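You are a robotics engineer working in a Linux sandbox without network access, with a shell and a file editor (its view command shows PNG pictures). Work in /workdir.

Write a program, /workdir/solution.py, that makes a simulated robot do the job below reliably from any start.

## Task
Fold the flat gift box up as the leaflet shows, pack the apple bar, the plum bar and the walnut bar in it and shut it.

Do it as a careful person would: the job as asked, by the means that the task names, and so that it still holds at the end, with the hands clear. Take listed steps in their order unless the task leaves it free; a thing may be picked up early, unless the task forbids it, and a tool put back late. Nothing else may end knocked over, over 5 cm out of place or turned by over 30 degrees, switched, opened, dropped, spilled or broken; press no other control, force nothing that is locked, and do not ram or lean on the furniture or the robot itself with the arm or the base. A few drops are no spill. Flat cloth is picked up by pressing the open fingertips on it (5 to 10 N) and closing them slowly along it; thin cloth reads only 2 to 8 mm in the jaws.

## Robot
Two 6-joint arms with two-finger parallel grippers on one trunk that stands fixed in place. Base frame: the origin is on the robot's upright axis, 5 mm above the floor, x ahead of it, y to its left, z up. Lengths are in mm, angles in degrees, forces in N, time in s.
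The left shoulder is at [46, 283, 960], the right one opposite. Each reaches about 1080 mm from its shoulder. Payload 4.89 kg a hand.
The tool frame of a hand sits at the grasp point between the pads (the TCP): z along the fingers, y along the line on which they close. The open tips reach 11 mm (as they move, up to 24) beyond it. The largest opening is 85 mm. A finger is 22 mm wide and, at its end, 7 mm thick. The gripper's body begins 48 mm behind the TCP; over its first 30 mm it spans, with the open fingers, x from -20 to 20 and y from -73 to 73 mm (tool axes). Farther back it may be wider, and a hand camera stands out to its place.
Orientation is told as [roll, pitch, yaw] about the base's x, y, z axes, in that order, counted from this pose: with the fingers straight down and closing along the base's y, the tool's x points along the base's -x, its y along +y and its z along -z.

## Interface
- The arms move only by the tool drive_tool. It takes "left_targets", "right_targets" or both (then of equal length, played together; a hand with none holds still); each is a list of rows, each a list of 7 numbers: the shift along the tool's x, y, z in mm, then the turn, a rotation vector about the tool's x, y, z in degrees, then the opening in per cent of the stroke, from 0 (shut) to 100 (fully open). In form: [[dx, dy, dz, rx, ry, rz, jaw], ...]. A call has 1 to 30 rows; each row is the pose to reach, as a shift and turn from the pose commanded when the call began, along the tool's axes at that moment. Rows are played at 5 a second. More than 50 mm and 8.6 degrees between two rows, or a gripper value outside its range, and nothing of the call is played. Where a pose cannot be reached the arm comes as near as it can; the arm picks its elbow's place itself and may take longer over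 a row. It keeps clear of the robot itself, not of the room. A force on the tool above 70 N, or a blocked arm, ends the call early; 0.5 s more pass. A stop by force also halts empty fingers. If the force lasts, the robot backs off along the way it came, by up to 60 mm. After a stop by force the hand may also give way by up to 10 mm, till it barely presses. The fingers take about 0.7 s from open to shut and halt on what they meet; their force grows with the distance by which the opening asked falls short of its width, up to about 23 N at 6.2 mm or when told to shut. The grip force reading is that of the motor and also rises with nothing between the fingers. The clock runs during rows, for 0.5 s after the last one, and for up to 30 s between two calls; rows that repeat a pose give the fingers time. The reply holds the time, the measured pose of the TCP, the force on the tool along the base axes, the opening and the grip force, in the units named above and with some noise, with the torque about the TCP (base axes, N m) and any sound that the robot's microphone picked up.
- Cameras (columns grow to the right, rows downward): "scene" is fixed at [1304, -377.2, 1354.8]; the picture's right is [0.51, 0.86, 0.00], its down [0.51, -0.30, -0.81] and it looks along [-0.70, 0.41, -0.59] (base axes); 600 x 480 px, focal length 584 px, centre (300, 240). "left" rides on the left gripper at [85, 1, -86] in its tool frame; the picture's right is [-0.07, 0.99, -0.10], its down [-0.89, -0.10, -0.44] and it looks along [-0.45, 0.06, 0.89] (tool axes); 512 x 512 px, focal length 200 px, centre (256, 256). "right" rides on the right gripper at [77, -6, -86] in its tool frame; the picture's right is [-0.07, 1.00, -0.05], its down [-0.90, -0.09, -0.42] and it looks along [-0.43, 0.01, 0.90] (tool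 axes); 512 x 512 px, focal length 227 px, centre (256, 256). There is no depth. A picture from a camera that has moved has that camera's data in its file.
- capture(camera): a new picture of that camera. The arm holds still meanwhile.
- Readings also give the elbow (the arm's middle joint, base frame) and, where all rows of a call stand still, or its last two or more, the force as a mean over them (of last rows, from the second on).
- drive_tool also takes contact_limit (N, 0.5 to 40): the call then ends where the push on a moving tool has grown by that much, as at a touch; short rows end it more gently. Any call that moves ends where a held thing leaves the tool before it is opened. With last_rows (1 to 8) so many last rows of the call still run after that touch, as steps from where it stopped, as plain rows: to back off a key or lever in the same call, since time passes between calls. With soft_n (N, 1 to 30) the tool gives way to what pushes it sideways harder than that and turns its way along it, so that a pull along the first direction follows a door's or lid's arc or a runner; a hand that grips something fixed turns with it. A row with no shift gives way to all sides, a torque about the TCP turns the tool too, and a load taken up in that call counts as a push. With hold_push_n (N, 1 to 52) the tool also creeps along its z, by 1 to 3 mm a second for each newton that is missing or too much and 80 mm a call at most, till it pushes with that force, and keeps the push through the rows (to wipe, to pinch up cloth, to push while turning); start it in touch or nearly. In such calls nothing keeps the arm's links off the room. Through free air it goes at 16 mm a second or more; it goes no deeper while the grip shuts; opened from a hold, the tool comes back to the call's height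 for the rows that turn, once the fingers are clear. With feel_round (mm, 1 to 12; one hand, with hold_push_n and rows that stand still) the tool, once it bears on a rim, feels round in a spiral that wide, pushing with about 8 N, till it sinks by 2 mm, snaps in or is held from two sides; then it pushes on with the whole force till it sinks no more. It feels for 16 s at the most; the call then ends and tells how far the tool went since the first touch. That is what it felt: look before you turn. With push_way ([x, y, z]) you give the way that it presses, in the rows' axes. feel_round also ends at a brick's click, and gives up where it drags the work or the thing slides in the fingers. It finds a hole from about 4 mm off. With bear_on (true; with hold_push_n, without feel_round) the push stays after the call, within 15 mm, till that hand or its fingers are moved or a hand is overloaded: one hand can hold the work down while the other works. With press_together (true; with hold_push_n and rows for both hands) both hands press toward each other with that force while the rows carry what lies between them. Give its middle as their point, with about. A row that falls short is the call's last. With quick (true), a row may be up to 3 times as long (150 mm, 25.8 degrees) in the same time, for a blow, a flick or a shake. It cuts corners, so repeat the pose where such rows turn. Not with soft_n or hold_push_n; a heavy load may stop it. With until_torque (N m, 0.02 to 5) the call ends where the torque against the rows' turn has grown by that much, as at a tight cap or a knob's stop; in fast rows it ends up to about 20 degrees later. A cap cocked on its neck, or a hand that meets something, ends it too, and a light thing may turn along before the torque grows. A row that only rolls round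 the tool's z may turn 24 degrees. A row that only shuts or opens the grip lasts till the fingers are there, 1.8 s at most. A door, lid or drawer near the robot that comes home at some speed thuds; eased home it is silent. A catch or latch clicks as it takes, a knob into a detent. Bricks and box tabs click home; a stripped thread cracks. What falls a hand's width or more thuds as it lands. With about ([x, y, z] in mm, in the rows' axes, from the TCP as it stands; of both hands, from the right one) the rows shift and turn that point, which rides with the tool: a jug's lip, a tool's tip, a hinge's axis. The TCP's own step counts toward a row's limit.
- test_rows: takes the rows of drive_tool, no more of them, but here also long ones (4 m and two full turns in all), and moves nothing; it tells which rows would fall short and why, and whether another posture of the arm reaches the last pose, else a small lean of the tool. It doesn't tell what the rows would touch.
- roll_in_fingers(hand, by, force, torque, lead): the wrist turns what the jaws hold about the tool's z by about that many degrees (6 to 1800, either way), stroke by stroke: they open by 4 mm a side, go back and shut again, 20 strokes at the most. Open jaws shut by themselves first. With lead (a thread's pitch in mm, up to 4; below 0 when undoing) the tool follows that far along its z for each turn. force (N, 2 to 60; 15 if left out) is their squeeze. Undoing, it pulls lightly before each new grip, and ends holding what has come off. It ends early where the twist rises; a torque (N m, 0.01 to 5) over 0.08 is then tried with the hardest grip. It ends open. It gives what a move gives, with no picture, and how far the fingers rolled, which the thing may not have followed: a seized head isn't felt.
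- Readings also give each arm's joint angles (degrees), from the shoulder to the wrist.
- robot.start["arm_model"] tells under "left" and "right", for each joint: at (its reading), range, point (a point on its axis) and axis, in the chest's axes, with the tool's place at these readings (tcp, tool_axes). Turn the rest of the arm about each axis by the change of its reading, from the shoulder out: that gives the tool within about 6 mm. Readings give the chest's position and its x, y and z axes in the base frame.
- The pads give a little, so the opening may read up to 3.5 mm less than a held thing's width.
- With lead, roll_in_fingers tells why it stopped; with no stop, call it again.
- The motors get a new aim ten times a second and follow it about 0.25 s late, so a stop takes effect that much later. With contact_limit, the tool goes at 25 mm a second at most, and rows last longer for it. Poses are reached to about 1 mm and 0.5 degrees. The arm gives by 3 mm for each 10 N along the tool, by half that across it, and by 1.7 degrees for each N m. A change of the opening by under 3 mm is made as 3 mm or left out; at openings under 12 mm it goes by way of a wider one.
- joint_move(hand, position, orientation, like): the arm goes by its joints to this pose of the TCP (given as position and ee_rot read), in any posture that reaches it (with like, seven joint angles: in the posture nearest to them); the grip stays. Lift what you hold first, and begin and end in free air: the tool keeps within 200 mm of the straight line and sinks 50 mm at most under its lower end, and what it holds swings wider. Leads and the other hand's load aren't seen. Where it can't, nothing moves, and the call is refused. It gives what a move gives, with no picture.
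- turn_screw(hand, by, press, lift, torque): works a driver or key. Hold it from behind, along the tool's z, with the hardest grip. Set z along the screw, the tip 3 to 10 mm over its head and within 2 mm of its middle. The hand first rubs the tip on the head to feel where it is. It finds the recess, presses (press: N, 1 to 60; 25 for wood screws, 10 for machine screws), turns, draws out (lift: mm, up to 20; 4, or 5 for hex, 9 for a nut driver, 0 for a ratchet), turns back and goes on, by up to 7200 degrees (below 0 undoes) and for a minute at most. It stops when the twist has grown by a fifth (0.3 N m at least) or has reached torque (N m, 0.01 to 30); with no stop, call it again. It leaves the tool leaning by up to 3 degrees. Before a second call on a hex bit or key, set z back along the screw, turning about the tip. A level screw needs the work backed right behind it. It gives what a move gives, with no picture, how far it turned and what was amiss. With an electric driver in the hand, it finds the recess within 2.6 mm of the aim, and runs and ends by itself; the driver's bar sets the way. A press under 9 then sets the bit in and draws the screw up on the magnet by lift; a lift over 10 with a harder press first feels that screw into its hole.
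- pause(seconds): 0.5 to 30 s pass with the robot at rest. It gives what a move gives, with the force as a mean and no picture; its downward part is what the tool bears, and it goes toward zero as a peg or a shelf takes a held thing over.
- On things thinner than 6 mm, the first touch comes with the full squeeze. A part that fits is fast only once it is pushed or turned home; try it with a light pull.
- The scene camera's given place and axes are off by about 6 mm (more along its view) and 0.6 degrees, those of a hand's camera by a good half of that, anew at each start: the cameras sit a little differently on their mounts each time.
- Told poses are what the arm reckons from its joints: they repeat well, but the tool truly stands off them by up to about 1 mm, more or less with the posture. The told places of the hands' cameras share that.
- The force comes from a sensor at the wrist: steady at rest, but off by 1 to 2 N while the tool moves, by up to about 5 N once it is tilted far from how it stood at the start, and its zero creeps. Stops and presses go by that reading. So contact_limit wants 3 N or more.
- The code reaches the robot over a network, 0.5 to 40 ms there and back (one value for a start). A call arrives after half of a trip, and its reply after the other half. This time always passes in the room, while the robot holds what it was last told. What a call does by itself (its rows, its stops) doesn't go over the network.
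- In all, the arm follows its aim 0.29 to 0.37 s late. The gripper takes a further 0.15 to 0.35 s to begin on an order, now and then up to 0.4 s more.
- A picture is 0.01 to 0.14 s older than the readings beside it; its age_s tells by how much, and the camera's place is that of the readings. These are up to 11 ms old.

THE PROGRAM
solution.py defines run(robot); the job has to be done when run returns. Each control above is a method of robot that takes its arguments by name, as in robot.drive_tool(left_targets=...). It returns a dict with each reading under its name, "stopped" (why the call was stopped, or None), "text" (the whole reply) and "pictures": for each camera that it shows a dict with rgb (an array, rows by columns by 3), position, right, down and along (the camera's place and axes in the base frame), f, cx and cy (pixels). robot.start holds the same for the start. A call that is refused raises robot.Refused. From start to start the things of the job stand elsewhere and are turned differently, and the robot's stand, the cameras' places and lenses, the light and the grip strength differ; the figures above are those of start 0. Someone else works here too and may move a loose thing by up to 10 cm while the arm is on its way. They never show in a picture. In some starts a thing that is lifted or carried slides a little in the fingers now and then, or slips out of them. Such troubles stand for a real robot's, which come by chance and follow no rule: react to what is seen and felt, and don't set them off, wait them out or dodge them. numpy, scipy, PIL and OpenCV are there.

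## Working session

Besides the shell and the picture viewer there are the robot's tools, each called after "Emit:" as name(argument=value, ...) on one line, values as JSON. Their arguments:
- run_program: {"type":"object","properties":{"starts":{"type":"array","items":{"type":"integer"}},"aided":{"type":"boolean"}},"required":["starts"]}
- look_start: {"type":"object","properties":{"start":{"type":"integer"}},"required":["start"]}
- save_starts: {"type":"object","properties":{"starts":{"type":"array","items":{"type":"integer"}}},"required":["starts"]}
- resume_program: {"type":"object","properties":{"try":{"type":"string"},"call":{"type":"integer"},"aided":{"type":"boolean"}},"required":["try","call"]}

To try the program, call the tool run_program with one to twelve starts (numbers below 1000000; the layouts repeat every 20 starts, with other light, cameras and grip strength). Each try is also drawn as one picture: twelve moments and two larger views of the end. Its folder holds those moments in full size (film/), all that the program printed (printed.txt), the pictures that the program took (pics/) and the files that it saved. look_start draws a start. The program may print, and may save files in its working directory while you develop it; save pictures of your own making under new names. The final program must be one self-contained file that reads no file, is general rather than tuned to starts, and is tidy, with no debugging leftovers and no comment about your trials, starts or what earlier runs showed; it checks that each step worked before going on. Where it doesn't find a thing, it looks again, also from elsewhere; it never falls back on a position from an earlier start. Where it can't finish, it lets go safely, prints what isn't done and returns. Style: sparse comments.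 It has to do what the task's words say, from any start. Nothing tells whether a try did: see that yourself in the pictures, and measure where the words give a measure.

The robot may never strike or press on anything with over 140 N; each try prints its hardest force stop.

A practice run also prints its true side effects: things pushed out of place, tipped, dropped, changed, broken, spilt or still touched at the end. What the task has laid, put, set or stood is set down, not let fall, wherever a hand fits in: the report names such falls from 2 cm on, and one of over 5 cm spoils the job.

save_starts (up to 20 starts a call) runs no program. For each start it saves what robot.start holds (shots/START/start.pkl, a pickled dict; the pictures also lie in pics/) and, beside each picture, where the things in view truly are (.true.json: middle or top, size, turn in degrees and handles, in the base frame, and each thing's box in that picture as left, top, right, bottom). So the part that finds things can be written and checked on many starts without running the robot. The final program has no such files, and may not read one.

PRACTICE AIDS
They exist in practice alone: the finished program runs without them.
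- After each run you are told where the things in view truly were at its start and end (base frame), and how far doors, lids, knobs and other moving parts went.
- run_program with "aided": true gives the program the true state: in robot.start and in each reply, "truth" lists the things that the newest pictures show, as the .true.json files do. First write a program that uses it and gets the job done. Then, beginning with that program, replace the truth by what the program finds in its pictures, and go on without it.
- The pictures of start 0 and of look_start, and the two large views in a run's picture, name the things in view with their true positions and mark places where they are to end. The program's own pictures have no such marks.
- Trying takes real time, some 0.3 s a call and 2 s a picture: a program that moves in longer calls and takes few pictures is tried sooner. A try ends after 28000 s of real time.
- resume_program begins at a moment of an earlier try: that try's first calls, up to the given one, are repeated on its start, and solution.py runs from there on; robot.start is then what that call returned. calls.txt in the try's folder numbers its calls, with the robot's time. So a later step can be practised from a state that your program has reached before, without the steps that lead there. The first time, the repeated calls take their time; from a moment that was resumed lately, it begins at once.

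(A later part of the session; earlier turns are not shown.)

```bash
cd /workdir/dev; ls -la; cat mk.sh; wc -l *.py; cat a_core.py b_blank.py
```

```text
total 148
drwxr-xr-x 3 agent agent  4096 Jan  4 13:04 .
drwxr-xr-x 7 agent agent  4096 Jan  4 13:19 ..
-rw-r--r-- 1 agent agent  2475 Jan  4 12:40 a_core.py
-rw-r--r-- 1 agent agent  3896 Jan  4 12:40 b_blank.py
-rw-r--r-- 1 agent agent 16208 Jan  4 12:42 c_vision.py
-rw-r--r-- 1 agent agent  3884 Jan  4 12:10 d_reach.py
-rw-r--r-- 1 agent agent  4409 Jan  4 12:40 e_motion.py
-rwxr-xr-x 1 agent agent   739 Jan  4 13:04 exp.sh
-rw-r--r-- 1 agent agent  6812 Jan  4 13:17 f_poses.py
-rw-r--r-- 1 agent agent  9318 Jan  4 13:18 g_bench.py
-rw-r--r-- 1 agent agent 20250 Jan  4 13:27 h_job.py
-rwxr-xr-x 1 agent agent   272 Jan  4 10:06 lg
-rwxr-xr-x 1 agent agent   399 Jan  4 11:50 mk.sh
-rw-r--r-- 1 agent agent  3250 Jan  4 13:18 mock.py
-rw-r--r-- 1 agent agent   652 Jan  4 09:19 mont.py
-rw-r--r-- 1 agent agent  1449 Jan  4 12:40 off.py
drwxr-xr-x 2 agent agent  4096 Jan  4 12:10 old
-rw-r--r-- 1 agent agent   627 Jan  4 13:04 prys.py
-rwxr-xr-x 1 agent agent   316 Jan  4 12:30 sm
-rwxr-xr-x 1 agent agent   299 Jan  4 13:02 st
-rw-r--r-- 1 agent agent   280 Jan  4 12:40 sub.py
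-rw-r--r-- 1 agent agent  1257 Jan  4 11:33 top.py
-rw-r--r-- 1 agent agent   876 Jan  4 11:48 tv.py
-rw-r--r-- 1 agent agent   914 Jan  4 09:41 vis.py
-rw-r--r-- 1 agent agent  6644 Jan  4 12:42 z_dbg.py
#!/bin/bash
# mk.sh            final program
# mk.sh dbg [RUN STEP] with logging, optionally resuming at a step of a run
cd /workdir/dev; cat [a-h]_*.py > ../solution.py
[ -n "$1" ] && cat z_dbg.py >> ../solution.py
[ -n "$2" ] && { l=$(grep "^($3, " ../runs/$2/states.txt); echo "RESUME = $l" >> ../solution.py; echo "$l" | cut -c1-12; }
python3 -m py_compile ../solution.py; rm -rf ../__pycache__
   94 a_core.py
   91 b_blank.py
  315 c_vision.py
   79 d_reach.py
   95 e_motion.py
  131 f_poses.py
  181 g_bench.py
  408 h_job.py
   43 mock.py
   16 mont.py
   24 off.py
   11 prys.py
    4 sub.py
   23 top.py
   16 tv.py
   21 vis.py
  102 z_dbg.py
 1654 total
"""Fold a flat mailer box, pack three bars in it and shut it."""
import re
from collections import namedtuple
from itertools import product

import cv2
import numpy as np
from scipy.optimize import least_squares
from scipy.spatial.transform import Rotation

Pose = namedtuple("Pose", "pos rot gap")
X, Y, UP = np.eye(3)
FULL_GAP = 85.0


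class Failed(Exception):
    pass


def vec(*a):
    return np.array(a, float)


def unit(v):
    return np.asarray(v, float) / np.linalg.norm(v)


def sin(deg):
    return np.sin(np.radians(deg))


def cos(deg):
    return np.cos(np.radians(deg))


def turn(axis, deg):
    return Rotation.from_rotvec(unit(axis) * deg, degrees=True).as_matrix()


def wrap(deg, period=360.0):
    return (deg + period / 2) % period - period / 2


def sweep(first, last, step):
    return np.linspace(first, last, int(np.ceil(abs(last - first) / step)) + 1)


def lean(toward, deg):
    """Finger direction of a hand that leans this way from the vertical."""
    return -unit(toward) * sin(deg) - UP * cos(deg)


def tip_reach(gap):
    """How far the fingertips stand beyond the TCP at this opening."""
    return np.sqrt(57.5 ** 2 - (gap / 2 - 5.6) ** 2) - 33.0


def moved(pose, by):
    return pose._replace(pos=pose.pos + by)


def between(a, b, t, twist=0.0):
    spin = Rotation.from_matrix(a.rot.T @ b.rot).as_rotvec()
    return Pose(a.pos + t * (b.pos - a.pos), a.rot @ Rotation.from_rotvec(t * spin).as_matrix() @ turn(UP, t * twist),
                a.gap + t * (b.gap - a.gap))


class Frame:
    """A level frame on the table."""

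    def __init__(self, origin, yaw):
        self.origin, self.yaw = np.array(origin, float), float(yaw)
        self.axes = turn(UP, yaw)

    def world(self, p):
        return self.origin + np.asarray(p, float) @ self.axes.T

    def local(self, p):
        return (np.asarray(p, float) - self.origin) @ self.axes

    def sub(self, p, yaw=0.0):
        return Frame(self.world(p), self.yaw + yaw)

    def place(self, pose):
        return Pose(self.world(pose.pos), self.axes @ pose.rot, pose.gap)

    def pose(self, point, fingers, camera, gap=0.0, offset=(0, 0, 0)):
        """Tool pose that puts the fingertips' middle (plus a tool-axes offset) at a local point."""
        z = unit(fingers)
        x = unit(camera - z * (z @ camera))
        rot = self.axes @ np.column_stack([x, np.cross(z, x), z])
        return Pose(self.world(point) - rot @ (vec(*offset) + UP * tip_reach(gap)), rot, gap)


# ---------------------------------------------------------------- the box's pattern
# Box frame: u across the base, v from the front wall toward the lid, w up from the table.

CARD = 3.0
SIDE_U, EAR_V, END_V, WALL = 81.5, 83.2, 86.6, 48.0
INNER_LENGTH = 52.3
LID_V, LID_LENGTH, WING_U, RIM = 134.6, 163.3, 77.0, 40.0
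FLAP_V = LID_V + LID_LENGTH
Slab = namedtuple("Slab", "rot shift outline sure")


def pattern():
    """For each panel its parent, the way it points from its crease, and its flat outline."""
    def strip(v0, v1, u0, u1):
        return [(u0, v0), (u1, v1), (-u1, v1), (-u0, v0)]

    panels = {
        "base": (None, Y, strip(-END_V, END_V, SIDE_U, SIDE_U)),
        "front": ("base", -Y, strip(-END_V, -134.5, 83, 83)),
        "top": ("front", -Y, strip(-134.5, -141.4, 79, 79)),
        "inner": ("top", -Y, strip(-141.4, -187, 79, 76)),
        "back": ("base", Y, strip(END_V, LID_V, SIDE_U, SIDE_U)),
        "lid": ("back", Y, strip(LID_V, FLAP_V, WING_U, WING_U)),
        "flap": ("lid", Y, strip(FLAP_V, FLAP_V + RIM, 72, 61)),
    }
    wing = [(77, 140), (91, 147), (103, 159), (112, 173), (117, 187), (117, 277), (77, 293)]
    for s in (1, -1):
        panels["side", s] = ("base", X * s, [(s * SIDE_U, EAR_V), (s * 129.5, EAR_V),
                                             (s * 129.5, -EAR_V), (s * SIDE_U, -EAR_V)])
        panels["wing", s] = ("lid", X * s, [(s * u, v) for u, v in wing])
        for e, end in ((1, 138), (-1, 142)):
            ear = [(84.5, EAR_V), (128, EAR_V), (128, end - 16), (118, end), (84.5, end)]
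            panels["ear", s, e] = (("side", s), Y * e, [(s * u, e * v) for u, v in ear])
    return panels


PANELS = pattern()


def folded(folds):
    """Where each panel lies in the box frame at these crease angles."""
    slabs = {None: Slab(np.eye(3), np.zeros(3), None, True)}
    for name, (parent, outward, outline) in PANELS.items():
        angle, on = folds.get(name, 0), slabs[parent]
        hinge, spin = vec(*outline[0], CARD / 2), turn(np.cross(outward, UP), angle)
        slabs[name] = Slab(on.rot @ spin, on.shift + on.rot @ (hinge - spin @ hinge),
                           cv2.convexHull(np.float32(outline))[:, 0].astype(float), on.sure and angle in (0, 90))
    del slabs[None]
    return slabs


def on_slab(slab, flat, w=CARD / 2):
    return np.c_[flat, np.full(len(flat), w)] @ slab.rot.T + slab.shift


def within(outline, flat):
    edges, to = np.roll(outline, -1, 0) - outline, flat[..., None, :] - outline
    return (edges[:, 0] * to[..., 1] - edges[:, 1] * to[..., 0] >= -1e-6).all(-1)


def along_outline(outline, step):
    """Points along a polygon's edges, and the edges' directions there."""
    points, ways = [], []
    for a, b in zip(outline, np.roll(outline, -1, 0)):
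        count = int(np.linalg.norm(b - a) / step) + 1
        points += [a + (b - a) * (i + 0.5) / count for i in range(count)]
        ways += [unit(b - a)] * count
    return np.array(points), np.array(ways)


def rim_points(slabs, step=10):
    return np.vstack([on_slab(s, along_outline(s.outline, step)[0]) for s in slabs.values()])


def face_points(slab, step=5):
    (u0, v0), (u1, v1) = slab.outline.min(0), slab.outline.max(0)
    flat = np.mgrid[u0 + 3:u1 - 2:step, v0 + 3:v1 - 2:step].reshape(2, -1).T
    return on_slab(slab, flat[within(slab.outline, flat)])


def strikes(slabs, eye, rays):
    """Which rays from the eye (box frame) may meet the card; panels at an unsure angle count as thick."""
    struck = np.zeros(rays.shape[:-1], bool)
    for slab in slabs.values():
        origin, ways = (eye - slab.shift) @ slab.rot, rays @ slab.rot
        for w in (0, CARD / 2, CARD) if slab.sure else (-8, CARD / 2, CARD + 8):
            far = (w - origin[2]) / (ways[..., 2] + 1e-12)
            struck |= (far > 0) & within(slab.outline, origin[:2] + far[..., None] * ways[..., :2])
    return struck
```

```bash
cd /workdir/dev; cat e_motion.py f_poses.py
```

```text
# ---------------------------------------------------------------- motion

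class Arms:
    def __init__(self, robot):
        self.robot, self.reply = robot, robot.start
        self.aim = {h: self.measured(h) for h in ("left", "right")}
        self.heard = ""

    def measured(self, hand):
        rot = Rotation.from_euler("xyz", self.reply[hand + "_ee_rot"], degrees=True).as_matrix()
        return Pose(vec(*self.reply[hand + "_position"]), rot @ np.diag([-1.0, 1.0, -1.0]),
                    float(np.clip(self.reply[hand + "_finger_gap"], 0, FULL_GAP)))

    def force(self, hand):
        return vec(*self.reply[hand + "_wrist_force"])

    def tip(self, hand):
        now = self.measured(hand)
        return now.pos + now.rot[:, 2] * tip_reach(now.gap)

    def wait(self, seconds):
        self.reply = self.robot.pause(seconds=seconds)
        self.heard += self.reply["text"]

    def rows(self, paths, step):
        rows = {h: [] for h in paths}
        last = {h: self.aim[h] for h in paths}
        for i in range(max(map(len, paths.values()))):
            goal = {h: path[min(i, len(path) - 1)] for h, path in paths.items()}
            count = max(max(np.linalg.norm(goal[h].pos - last[h].pos) / step,
                            np.degrees(Rotation.from_matrix(last[h].rot.T @ goal[h].rot).magnitude()) / 8.3) for h in paths)
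            count = max(1, int(np.ceil(count - 1e-6)))
            for h in paths:
                rows[h] += [between(last[h], goal[h], (k + 1) / count) for k in range(count)]
            last = goal
        return rows

    def play(self, chunk, options):
        targets = {}
        for h, poses in chunk.items():
            start, self.aim[h] = self.aim[h], poses[-1]
            targets[h + "_targets"] = [
                [*map(float, (p.pos - start.pos) @ start.rot),
                 *map(float, Rotation.from_matrix(start.rot.T @ p.rot).as_rotvec(degrees=True)),
                 float(np.clip(100 * p.gap / FULL_GAP, 0, 100))] for p in poses]
        self.reply = self.robot.drive_tool(**targets, **options)
        self.heard += self.reply["text"]
        if self.reply["stopped"] or "short by" in self.reply["text"]:
            for h in self.aim if self.reply["stopped"] else chunk:
                self.aim[h] = self.measured(h)._replace(gap=self.aim[h].gap)
            return False
        return True

    def drive(self, paths, step=40.0, carrying=False, **options):
        """Move the hands through lists of poses. False if the move was cut short."""
        rows, before = self.rows(paths, step), dict(self.aim)
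        for _ in range(40):
            done, count = 30, max(map(len, rows.values()))
            if not self.play({h: r[:30] for h, r in rows.items()}, options):
                short = re.search(r"\(row (\d+):.*?short by ([\d.]+) mm", self.reply["text"])
                # Card that springs away from empty fingers stops both arms like a lost load.
                lost = re.search(r"row (\d+).*left the tool", self.reply["text"])
                if lost and not carrying:
                    done, rows = int(lost[1]) - 1, {h: rows.get(h, [before[h]] * count) for h in before}
                elif short and float(short[2]) < 25 and not self.reply["stopped"]:
                    done = int(short[1])
                else:
                    return False
            if done >= count:
                return True
            rows = self.rows({h: r[done:] for h, r in rows.items()}, 45)
        return False

    def go(self, hand, *poses, step=40.0):
        if not self.drive({hand: list(poses)}, step):
            raise Failed(f"the {hand} hand was held up")

    def shift(self, hand, by, step=40.0):
        self.go(hand, moved(self.aim[hand], by), step=step)

    def grip(self, hand, gap):
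        self.go(hand, *[self.aim[hand]._replace(gap=gap)] * 2)

    def press(self, hand, way, force, most, free=None):
        """Creep along `way`, at most so many mm, until pushing with about `force`. Gives the push."""
        free = self.force(hand) if free is None else free
        gone, push = 0.0, (free - self.force(hand)) @ way
        while push < 0.8 * force and gone < most:
            stride = min(max(0.8, 0.36 * (force - push)), most - gone + 0.01)
            self.shift(hand, way * stride, step=3.0)
            gone += stride
            push = (free - self.force(hand)) @ way
        return push


# ---------------------------------------------------------------- hand poses, in the box frame

BOX = Frame((0, 0, 0), 0)


class Crease:
    """A crease whose panel is worked with the side of the shut fingers; x points out over the flat panel."""

    def __init__(self, foot, yaw, length, camera, tilt=0.0):
        self.frame, self.length, self.camera, self.tilt = Frame(foot, yaw), length, camera, tilt

    def finger(self, out, up, tilt=0.0):
        """The fingertips' edge that faces the crease at (out, up) from its foot."""
        return self.frame.pose((out, 0, up), lean(X, tilt), self.camera, 0.0, self.camera * (-11, -7, 0))

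    def beside(self, up=0.0):
        return self.finger(self.length + 4, up)

    def prying(self, angle, slack, force):
        """The aim that keeps up the push on the edge, given how far the arm gave way at the table."""
        return self.finger((self.length + slack[0]) * cos(angle) - 3 * sin(angle),
                           (self.length - 0.27 * force) * sin(angle) + slack[2] + 2 * cos(angle))

    def scooping(self, angle):
        return self.finger((self.length - 5) * cos(angle), max(2, self.length * sin(angle) - 11))

    def holding(self, angle, lag=11.0):
        """The panel held at this angle, the fingertips `lag` short of its edge."""
        tilt = np.interp(angle, [70, 140], [0, self.tilt])
        edge = self.length * vec(cos(angle), sin(angle)) + CARD / 2 * vec(sin(angle), 1 - cos(angle))
        back = min(tilt, 90 - angle)
        return self.finger(*(edge - lag * vec(sin(back), cos(back))), tilt)


class Hand:
    """s is the sign of u on this hand's side of the box, far the sign of v away from the robot."""

    def __init__(self, name, box):
        self.name, self.far = name, 1 if box.axes[0, 1] > 0 else -1
        self.s = self.far if name == "right" else -self.far
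        self.out = X * self.s

    def at(self, u, v, w, gap=0.0, tilt=0.0):
        return BOX.pose((self.s * u, v, w), lean(self.out, tilt), self.out, gap)

    def watching(self, v=0.0):
        return self.at(135, v, 95)

    def holding(self, u, v, w, gap=45.0):
        return BOX.pose((self.s * u, v, w), lean(self.out, 25), self.out, gap, (11, 0, 0))

    def side(self, v=0.0):
        return Crease((self.s * SIDE_U, v, 0), 90 - 90 * self.s, WALL, X, 20)

    def inner(self, u=0.0):
        return Crease((self.s * u, -END_V - WALL, 0), -90, INNER_LENGTH, X * self.far)

    def wing(self):
        return Crease((self.s * WING_U, 230, 0), 90 - 90 * self.s, RIM, X)

    def flap(self):
        return Crease((self.s * 20, FLAP_V, 0), 90, RIM, -X * self.far)

    def at_ear(self, end, angle, w=26.0):
        along, normal = vec(-self.s * sin(angle), end * cos(angle), 0), vec(self.s * cos(angle), end * sin(angle), 0)
        clear = CARD / 2 + 11 * abs(normal[0]) + 9 * abs(normal[1])
        crease = vec(self.s * (SIDE_U + 0.105 * w), end * EAR_V, w)
        return BOX.pose(crease + along * 42 + normal * clear, lean(self.out, 6), self.out)

    def at_front(self, out, up, gap=0.0, tilt=0.0, u=24.0):
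        """The outer pad's lower edge at (out, up) from the front crease."""
        return BOX.pose((self.s * u, -END_V - out, up + 1), lean(-Y, tilt) - self.out * 0.2, self.out,
                        gap, (0, self.s * gap / 2, 0))

    def on_rim(self, w):
        return BOX.pose((self.s * 45, -EAR_V, w), lean(self.out * 0.4 - Y, 35), self.out)

    def off_rim(self):
        return [between(moved(self.on_rim(80), self.out * 40), self.at(135, -EAR_V, 85), t) for t in (0, 0.5, 1)]

    def round_flap(self, angle, w, gap, slack=0.0):
        """Astride the standing flap while the lid and back wall are lifted by this angle."""
        hinge, spin = vec(0, END_V, CARD / 2), turn(X, angle)
        return BOX.pose(hinge + spin @ (vec(self.s * 35, FLAP_V + slack, w) - hinge), spin @ -UP, self.out, gap)

    def behind_lid(self, angle):
        return Crease((self.s * 25, END_V, 0), 90, WALL + LID_LENGTH, -X * self.far).holding(angle, 20)

    def behind_back(self, out, up):
        return Crease((self.s * 25, END_V + CARD / 2, 0), 90, WALL, -X * self.far).finger(out, up)

    def over_wing(self, ajar, u, spread=1.0):
        """One finger on the lid that stands so far ajar, the other beside its wing, u from the middle."""
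        gap, skew = 50 * spread, 27 * spread
        along, normal = vec(0, -cos(ajar), sin(ajar)), vec(0, sin(ajar), cos(ajar))
        across = self.out * cos(skew) - normal * sin(skew)
        corner = vec(self.s * u, END_V, CARD / 2 + WALL) + along * 132 + normal * (CARD / 2 - gap * sin(skew))
        way = self.s * self.far
        return BOX.pose(corner, across * across[2] - UP, np.cross(across, UP) * way, gap, (11 * self.far, -way * gap / 2, 0))

    def over_flap(self, ajar, beyond):
        """One finger on the lid, the other before its flap, so far beyond the flap's crease."""
        gap, skew = 52, 25
        along, normal = vec(0, -cos(ajar), sin(ajar)), vec(0, sin(ajar), cos(ajar))
        corner = (vec(self.s * 30, END_V, CARD / 2 + WALL) + along * (LID_LENGTH + beyond)
                  + normal * (CARD / 2 - gap * sin(skew)))
        return BOX.pose(corner, lean(-Y, skew - ajar) - self.out * 0.15, self.out, gap, (11, self.s * gap / 2, 0))


def tray_pairs(lead, aid):
    """The far-flung poses of the work on the tray, as the two hands take them together."""
    def alone(hand):
        return [hand.side().beside(), *[hand.at_ear(end, angle) for end in (1, -1) for angle in (-42, 20)]]

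    front = [lead.inner().beside(), lead.inner().beside(70), lead.at_front(124, 4), lead.at_front(75, 88, 50, 28),
             lead.at_front(85, 80, 70, 42), lead.at_front(45, 32, 70, 42)]
    return ([(pose, aid.holding(25, 0, 0)) for pose in alone(lead)] + [(lead.holding(25, 0, 0), pose) for pose in alone(aid)]
            + [(pose, aid.holding(35, 36, 0)) for pose in front] + [(lead.at_front(1, 19), aid.holding(58, -EAR_V, WALL))])


def lid_pairs(lead, aid):
    rear = [lead.flap().beside(75), lead.round_flap(55, 18, 0), lead.behind_lid(8), lead.behind_lid(90)]
    return [(lead.holding(25, 200, 0), aid.wing().beside()), (lead.holding(25, 200, 0), aid.wing().holding(90)),
            (lead.wing().beside(), aid.holding(25, 200, 0)), (lead.flap().beside(), aid.holding(25, 200, 0)),
            *[(pose, aid.on_rim(w)) for pose, w in zip(rear, (80, WALL, WALL, WALL))],
            *[(lead.over_wing(58, 105), pose) for pose in aid.off_rim()], (lead.watching(), aid.watching()),
            (lead.over_wing(58, 105), aid.over_wing(68, 160)), (lead.over_wing(18, 92), aid.over_wing(18, 92)),
            (lead.over_wing(18, 92), aid.over_flap(18, 25)), (lead.behind_back(0, 30), aid.over_flap(18, -6)),
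            (lead.behind_back(0, 30), aid.over_flap(0, 25))]
```

```bash
cd /workdir/dev; cat g_bench.py
```

```text
# ---------------------------------------------------------------- the workplace

TABLE_GUESS = Frame((650, -50, 740), 0)
DOWNWARD = np.diag([-1.0, 1.0, -1.0])
LOOKOUTS = [((620, 120), (600, -240)), ((760, 200), (760, -120)), ((450, 60), (450, -300))]
PARKS = {"left": (430, 400), "right": (430, -480)}
HIGH = 1090.0


class Bench:
    """Knows where things are, and takes the hands there."""

    def __init__(self, robot):
        self.arms, self.eyes = Arms(robot), Eyes(robot)
        self.views = [self.eyes.view(*item) for item in robot.start["pictures"].items()]
        self.box, self.folds, self.bars = TABLE_GUESS, {}, {}
        self.leaflet = self.table = self.hands = None

    def other(self, hand):
        return self.hands[hand is self.hands[0]]

    def strain(self, name, pos, rot, room=30):
        """How near poses come to the end of the reach or to the leaflet; 0 is comfortable."""
        arm = posture(name, pos, rot)
        gaps = (leaflet_gap(self.leaflet, arm.balls) - arm.radii).min(-1)
        return (lack(arm.spare, 35) + 20 * lack(arm.spare, 8) + lack(gaps, room) + 20 * lack(gaps, room / 2)).sum(-1)

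    def crowding(self, poses, but=None):
        """How near the fingers come to the bars on the table."""
        points = np.vstack([finger_points(p) for p in poses])
        return sum(20 * lack(bar_gap(bar, points).min(), 6) for name, bar in self.bars.items() if name != but)

    def route(self, name, goal, over):
        """A way to a pose with the fingertips at least so high, clear of the leaflet and the wrist's stop."""
        idle = next(posture(h, *aim[:2]) for h, aim in self.arms.aim.items() if h != name)
        routes, lowest = [], self.box.origin[2] + over + tip_reach(0)
        for level in sweep(lowest, HIGH, 65):
            ends = [moved(p, UP * max(0, level - p.pos[2])) for p in (self.arms.aim[name], goal)]
            for twist in (0, 360, -360):
                path = [between(*ends, t, twist) for t in np.linspace(0, 1, 25)]
                arm = posture(name, *stacked(path))
                cost = (self.strain(name, *stacked(path), 55) + lack(arms_gap(arm, idle), 15).sum() + 5 * (level - lowest)
                        + 2 * abs(twist) + 1e7 * (np.abs(np.diff(arm.roll)).max() > 180))
                routes.append((cost, [ends[0], *(path[::4] if twist else ends), goal]))
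        return min(routes, key=lambda r: r[0])[1]

    def fly(self, name, goal, over=80):
        self.arms.go(name, *self.route(name, goal, over))

    def travel(self, hand, goal, over=80):
        self.fly(hand.name, self.box.place(goal), over)

    def go(self, hand, *poses, step=40.0):
        self.arms.go(hand.name, *map(self.box.place, poses), step=step)

    def go_both(self, poses_of, step=20.0):
        if not self.arms.drive({h.name: [self.box.place(p) for p in poses_of(h)] for h in self.hands}, step):
            raise Failed("the hands were held up")

    def park(self, name):
        goal = Pose(vec(*PARKS[name], HIGH), DOWNWARD, 0.0)
        if np.linalg.norm(self.arms.aim[name].pos - goal.pos) > 20:
            self.fly(name, goal, 150)

    def look(self, *cameras):
        self.views = [self.eyes.view(c) for c in cameras or ("left", "right", "scene")]
        return self.views

    def look_around(self):
        """Yields the newest pictures, and then new ones from other places."""
        yield self.views
        for spots in LOOKOUTS:
            for name in PARKS:
                self.park(name)
            for name, spot in zip(PARKS, spots):
                self.fly(name, Pose(vec(*spot, HIGH), DOWNWARD, FULL_GAP))
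            yield self.look()

    def find_blank(self):
        flat = folded({})
        for views in self.look_around():
            box = self.eyes.search(views, flat, TABLE_GUESS, 600, 180)
            box = self.eyes.fit(views, box, flat, (25, 12, 5), height_doubt=10, calibrate=True)
            if self.eyes.agreement(views, box, flat) > 0.55:
                self.eyes.learn_tones(views, box)
                self.box, self.hands = box, [Hand(name, box) for name in PARKS]
                self.leaflet, self.table = self.eyes.find_leaflet(views, box), self.eyes.find_table(views, box)
                if self.leaflet:
                    return
        if not self.hands:
            raise Failed("the flat box is not to be seen")

    def survey(self):
        """Find the blank, the table's height and how the cameras sit."""
        flat, eyes = folded({}), self.eyes
        for _ in range(3):
            self.find_blank()
            sets = []
            for u, v, w, swing in ((115, 20, 200, 70), (105, 0, 110, 0), (85, -50, 55, 25)):
                for hand in sorted(self.hands, key=lambda h: h.s * self.box.local(self.arms.aim[h.name].pos)[0]):
                    camera = hand.out * cos(swing) - Y * hand.far * sin(swing)
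                    self.travel(hand, BOX.pose((hand.s * u, hand.far * v, w), -UP, camera), 0)
                sets.append(self.look("left", "right"))
            height = self.feel_table()
            sets.append(self.look())
            views = sum(sets, [])
            box = eyes.fit(views, Frame((*self.box.origin[:2], height), self.box.yaw), flat, (12, 6, 3), calibrate=True)
            if min(eyes.agreement(pictures, box, flat) for pictures in sets) > 0.55:
                self.box = box
                eyes.learn_tones(views, box)
                for name in BAR_HUES:
                    self.spot_bar(name, views)
                return
        raise Failed("the flat box could not be measured")

    def feel_table(self):
        hand = min(self.hands, key=lambda h: self.strain(h.name, *stacked([self.box.place(h.at(50, 0, 0))])))
        self.travel(self.other(hand), self.other(hand).watching())
        self.travel(hand, hand.at(50, 0, CARD + 12), 40)
        if self.arms.press(hand.name, -UP, 8, 30) < 4:
            raise Failed("the table is not where it was seen")
        height = self.arms.tip(hand.name)[2] - CARD
        self.travel(hand, hand.watching())
        return height

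    def track(self, *cameras):
        """Measure the box anew; gives how far it has moved."""
        slabs, before, eyes = folded(self.folds), self.box, self.eyes
        box = eyes.fit(self.look(*cameras), before, slabs, (9, 4))
        if eyes.agreement(self.views, box, slabs) < 0.5:
            views = self.look()
            starts = before, eyes.search(views, slabs, before, 450, 42)
            box = max((eyes.fit(views, start, slabs, (25, 12, 5, 3)) for start in starts),
                      key=lambda found: eyes.agreement(views, found, slabs))
            if eyes.agreement(views, box, slabs) < 0.35:
                raise Failed("the box is lost from sight")
        self.box = box
        return np.linalg.norm(box.origin - before.origin) + 2 * abs(wrap(box.yaw - before.yaw))

    def spot_bar(self, name, views, middle=None, half=560):
        def allowed(points):
            x, y, _ = np.moveaxis(self.leaflet.local(points), -1, 0) if self.leaflet else -Y
            return (self.table(points) > 15) & ((y < 0) | (np.abs(x) > LEAFLET_HALF + 1.5 * y))

        middle = self.box.origin if middle is None else middle
        bar = self.eyes.find_bar(views, name, self.box, folded(self.folds), middle, half, allowed)
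        if bar:
            self.bars[name] = bar
        return bar

    def best_place(self, pairs_of, shifts, turns, rests):
        """Where the box should lie for some work, and which hand should lead it."""
        rim, frames, efforts = rim_points(folded(self.folds), 25), [self.box], [0]
        for shift, angle in product(shifts, turns):
            way = [Frame(self.box.origin + t * shift, self.box.yaw + t * angle) for t in (0.25, 0.5, 0.75, 1)]
            swept = np.array([frame.world(rim) for frame in way])
            if self.table(way[-1].world(rests)).min() > 0 and leaflet_gap(self.leaflet, swept).min() > 25:
                frames.append(way[-1])
                efforts.append(200 + np.linalg.norm(shift) + 2 * abs(angle)
                               + sum(3 * lack(bar_gap(bar, swept).min(-1), 5).sum() for bar in self.bars.values()))
        origins, axes = np.array([f.origin for f in frames]), np.array([f.axes for f in frames])
        costs = vec(efforts, efforts)
        for cost, lead in zip(costs, self.hands):
            arms, hands = [], (lead, self.other(lead))
            for hand, (pos, rot) in zip(hands, map(stacked, zip(*pairs_of(*hands)))):
                pos, rot = origins[:, None] + pos @ axes.transpose(0, 2, 1), axes[:, None] @ rot
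                cost += self.strain(hand.name, pos, rot)
                arms.append(posture(hand.name, pos, rot))
            cost += 5 * lack(arms_gap(*arms), 15).sum(-1)
        lead, place = np.unravel_index(costs.argmin(), costs.shape)
        return frames[place], self.hands[lead]

    def way_to(self, place, pose):
        """A pose carried along with the box on its way to a place."""
        shift, angle = place.origin - self.box.origin, wrap(place.yaw - self.box.yaw)
        return [Frame(self.box.origin + t * shift, self.box.yaw + t * angle).place(pose) for t in np.linspace(0, 1, 9)]

    def easiest(self, poses_of):
        return min(self.hands, key=lambda hand: self.strain(hand.name, *stacked(poses_of(hand))))
```

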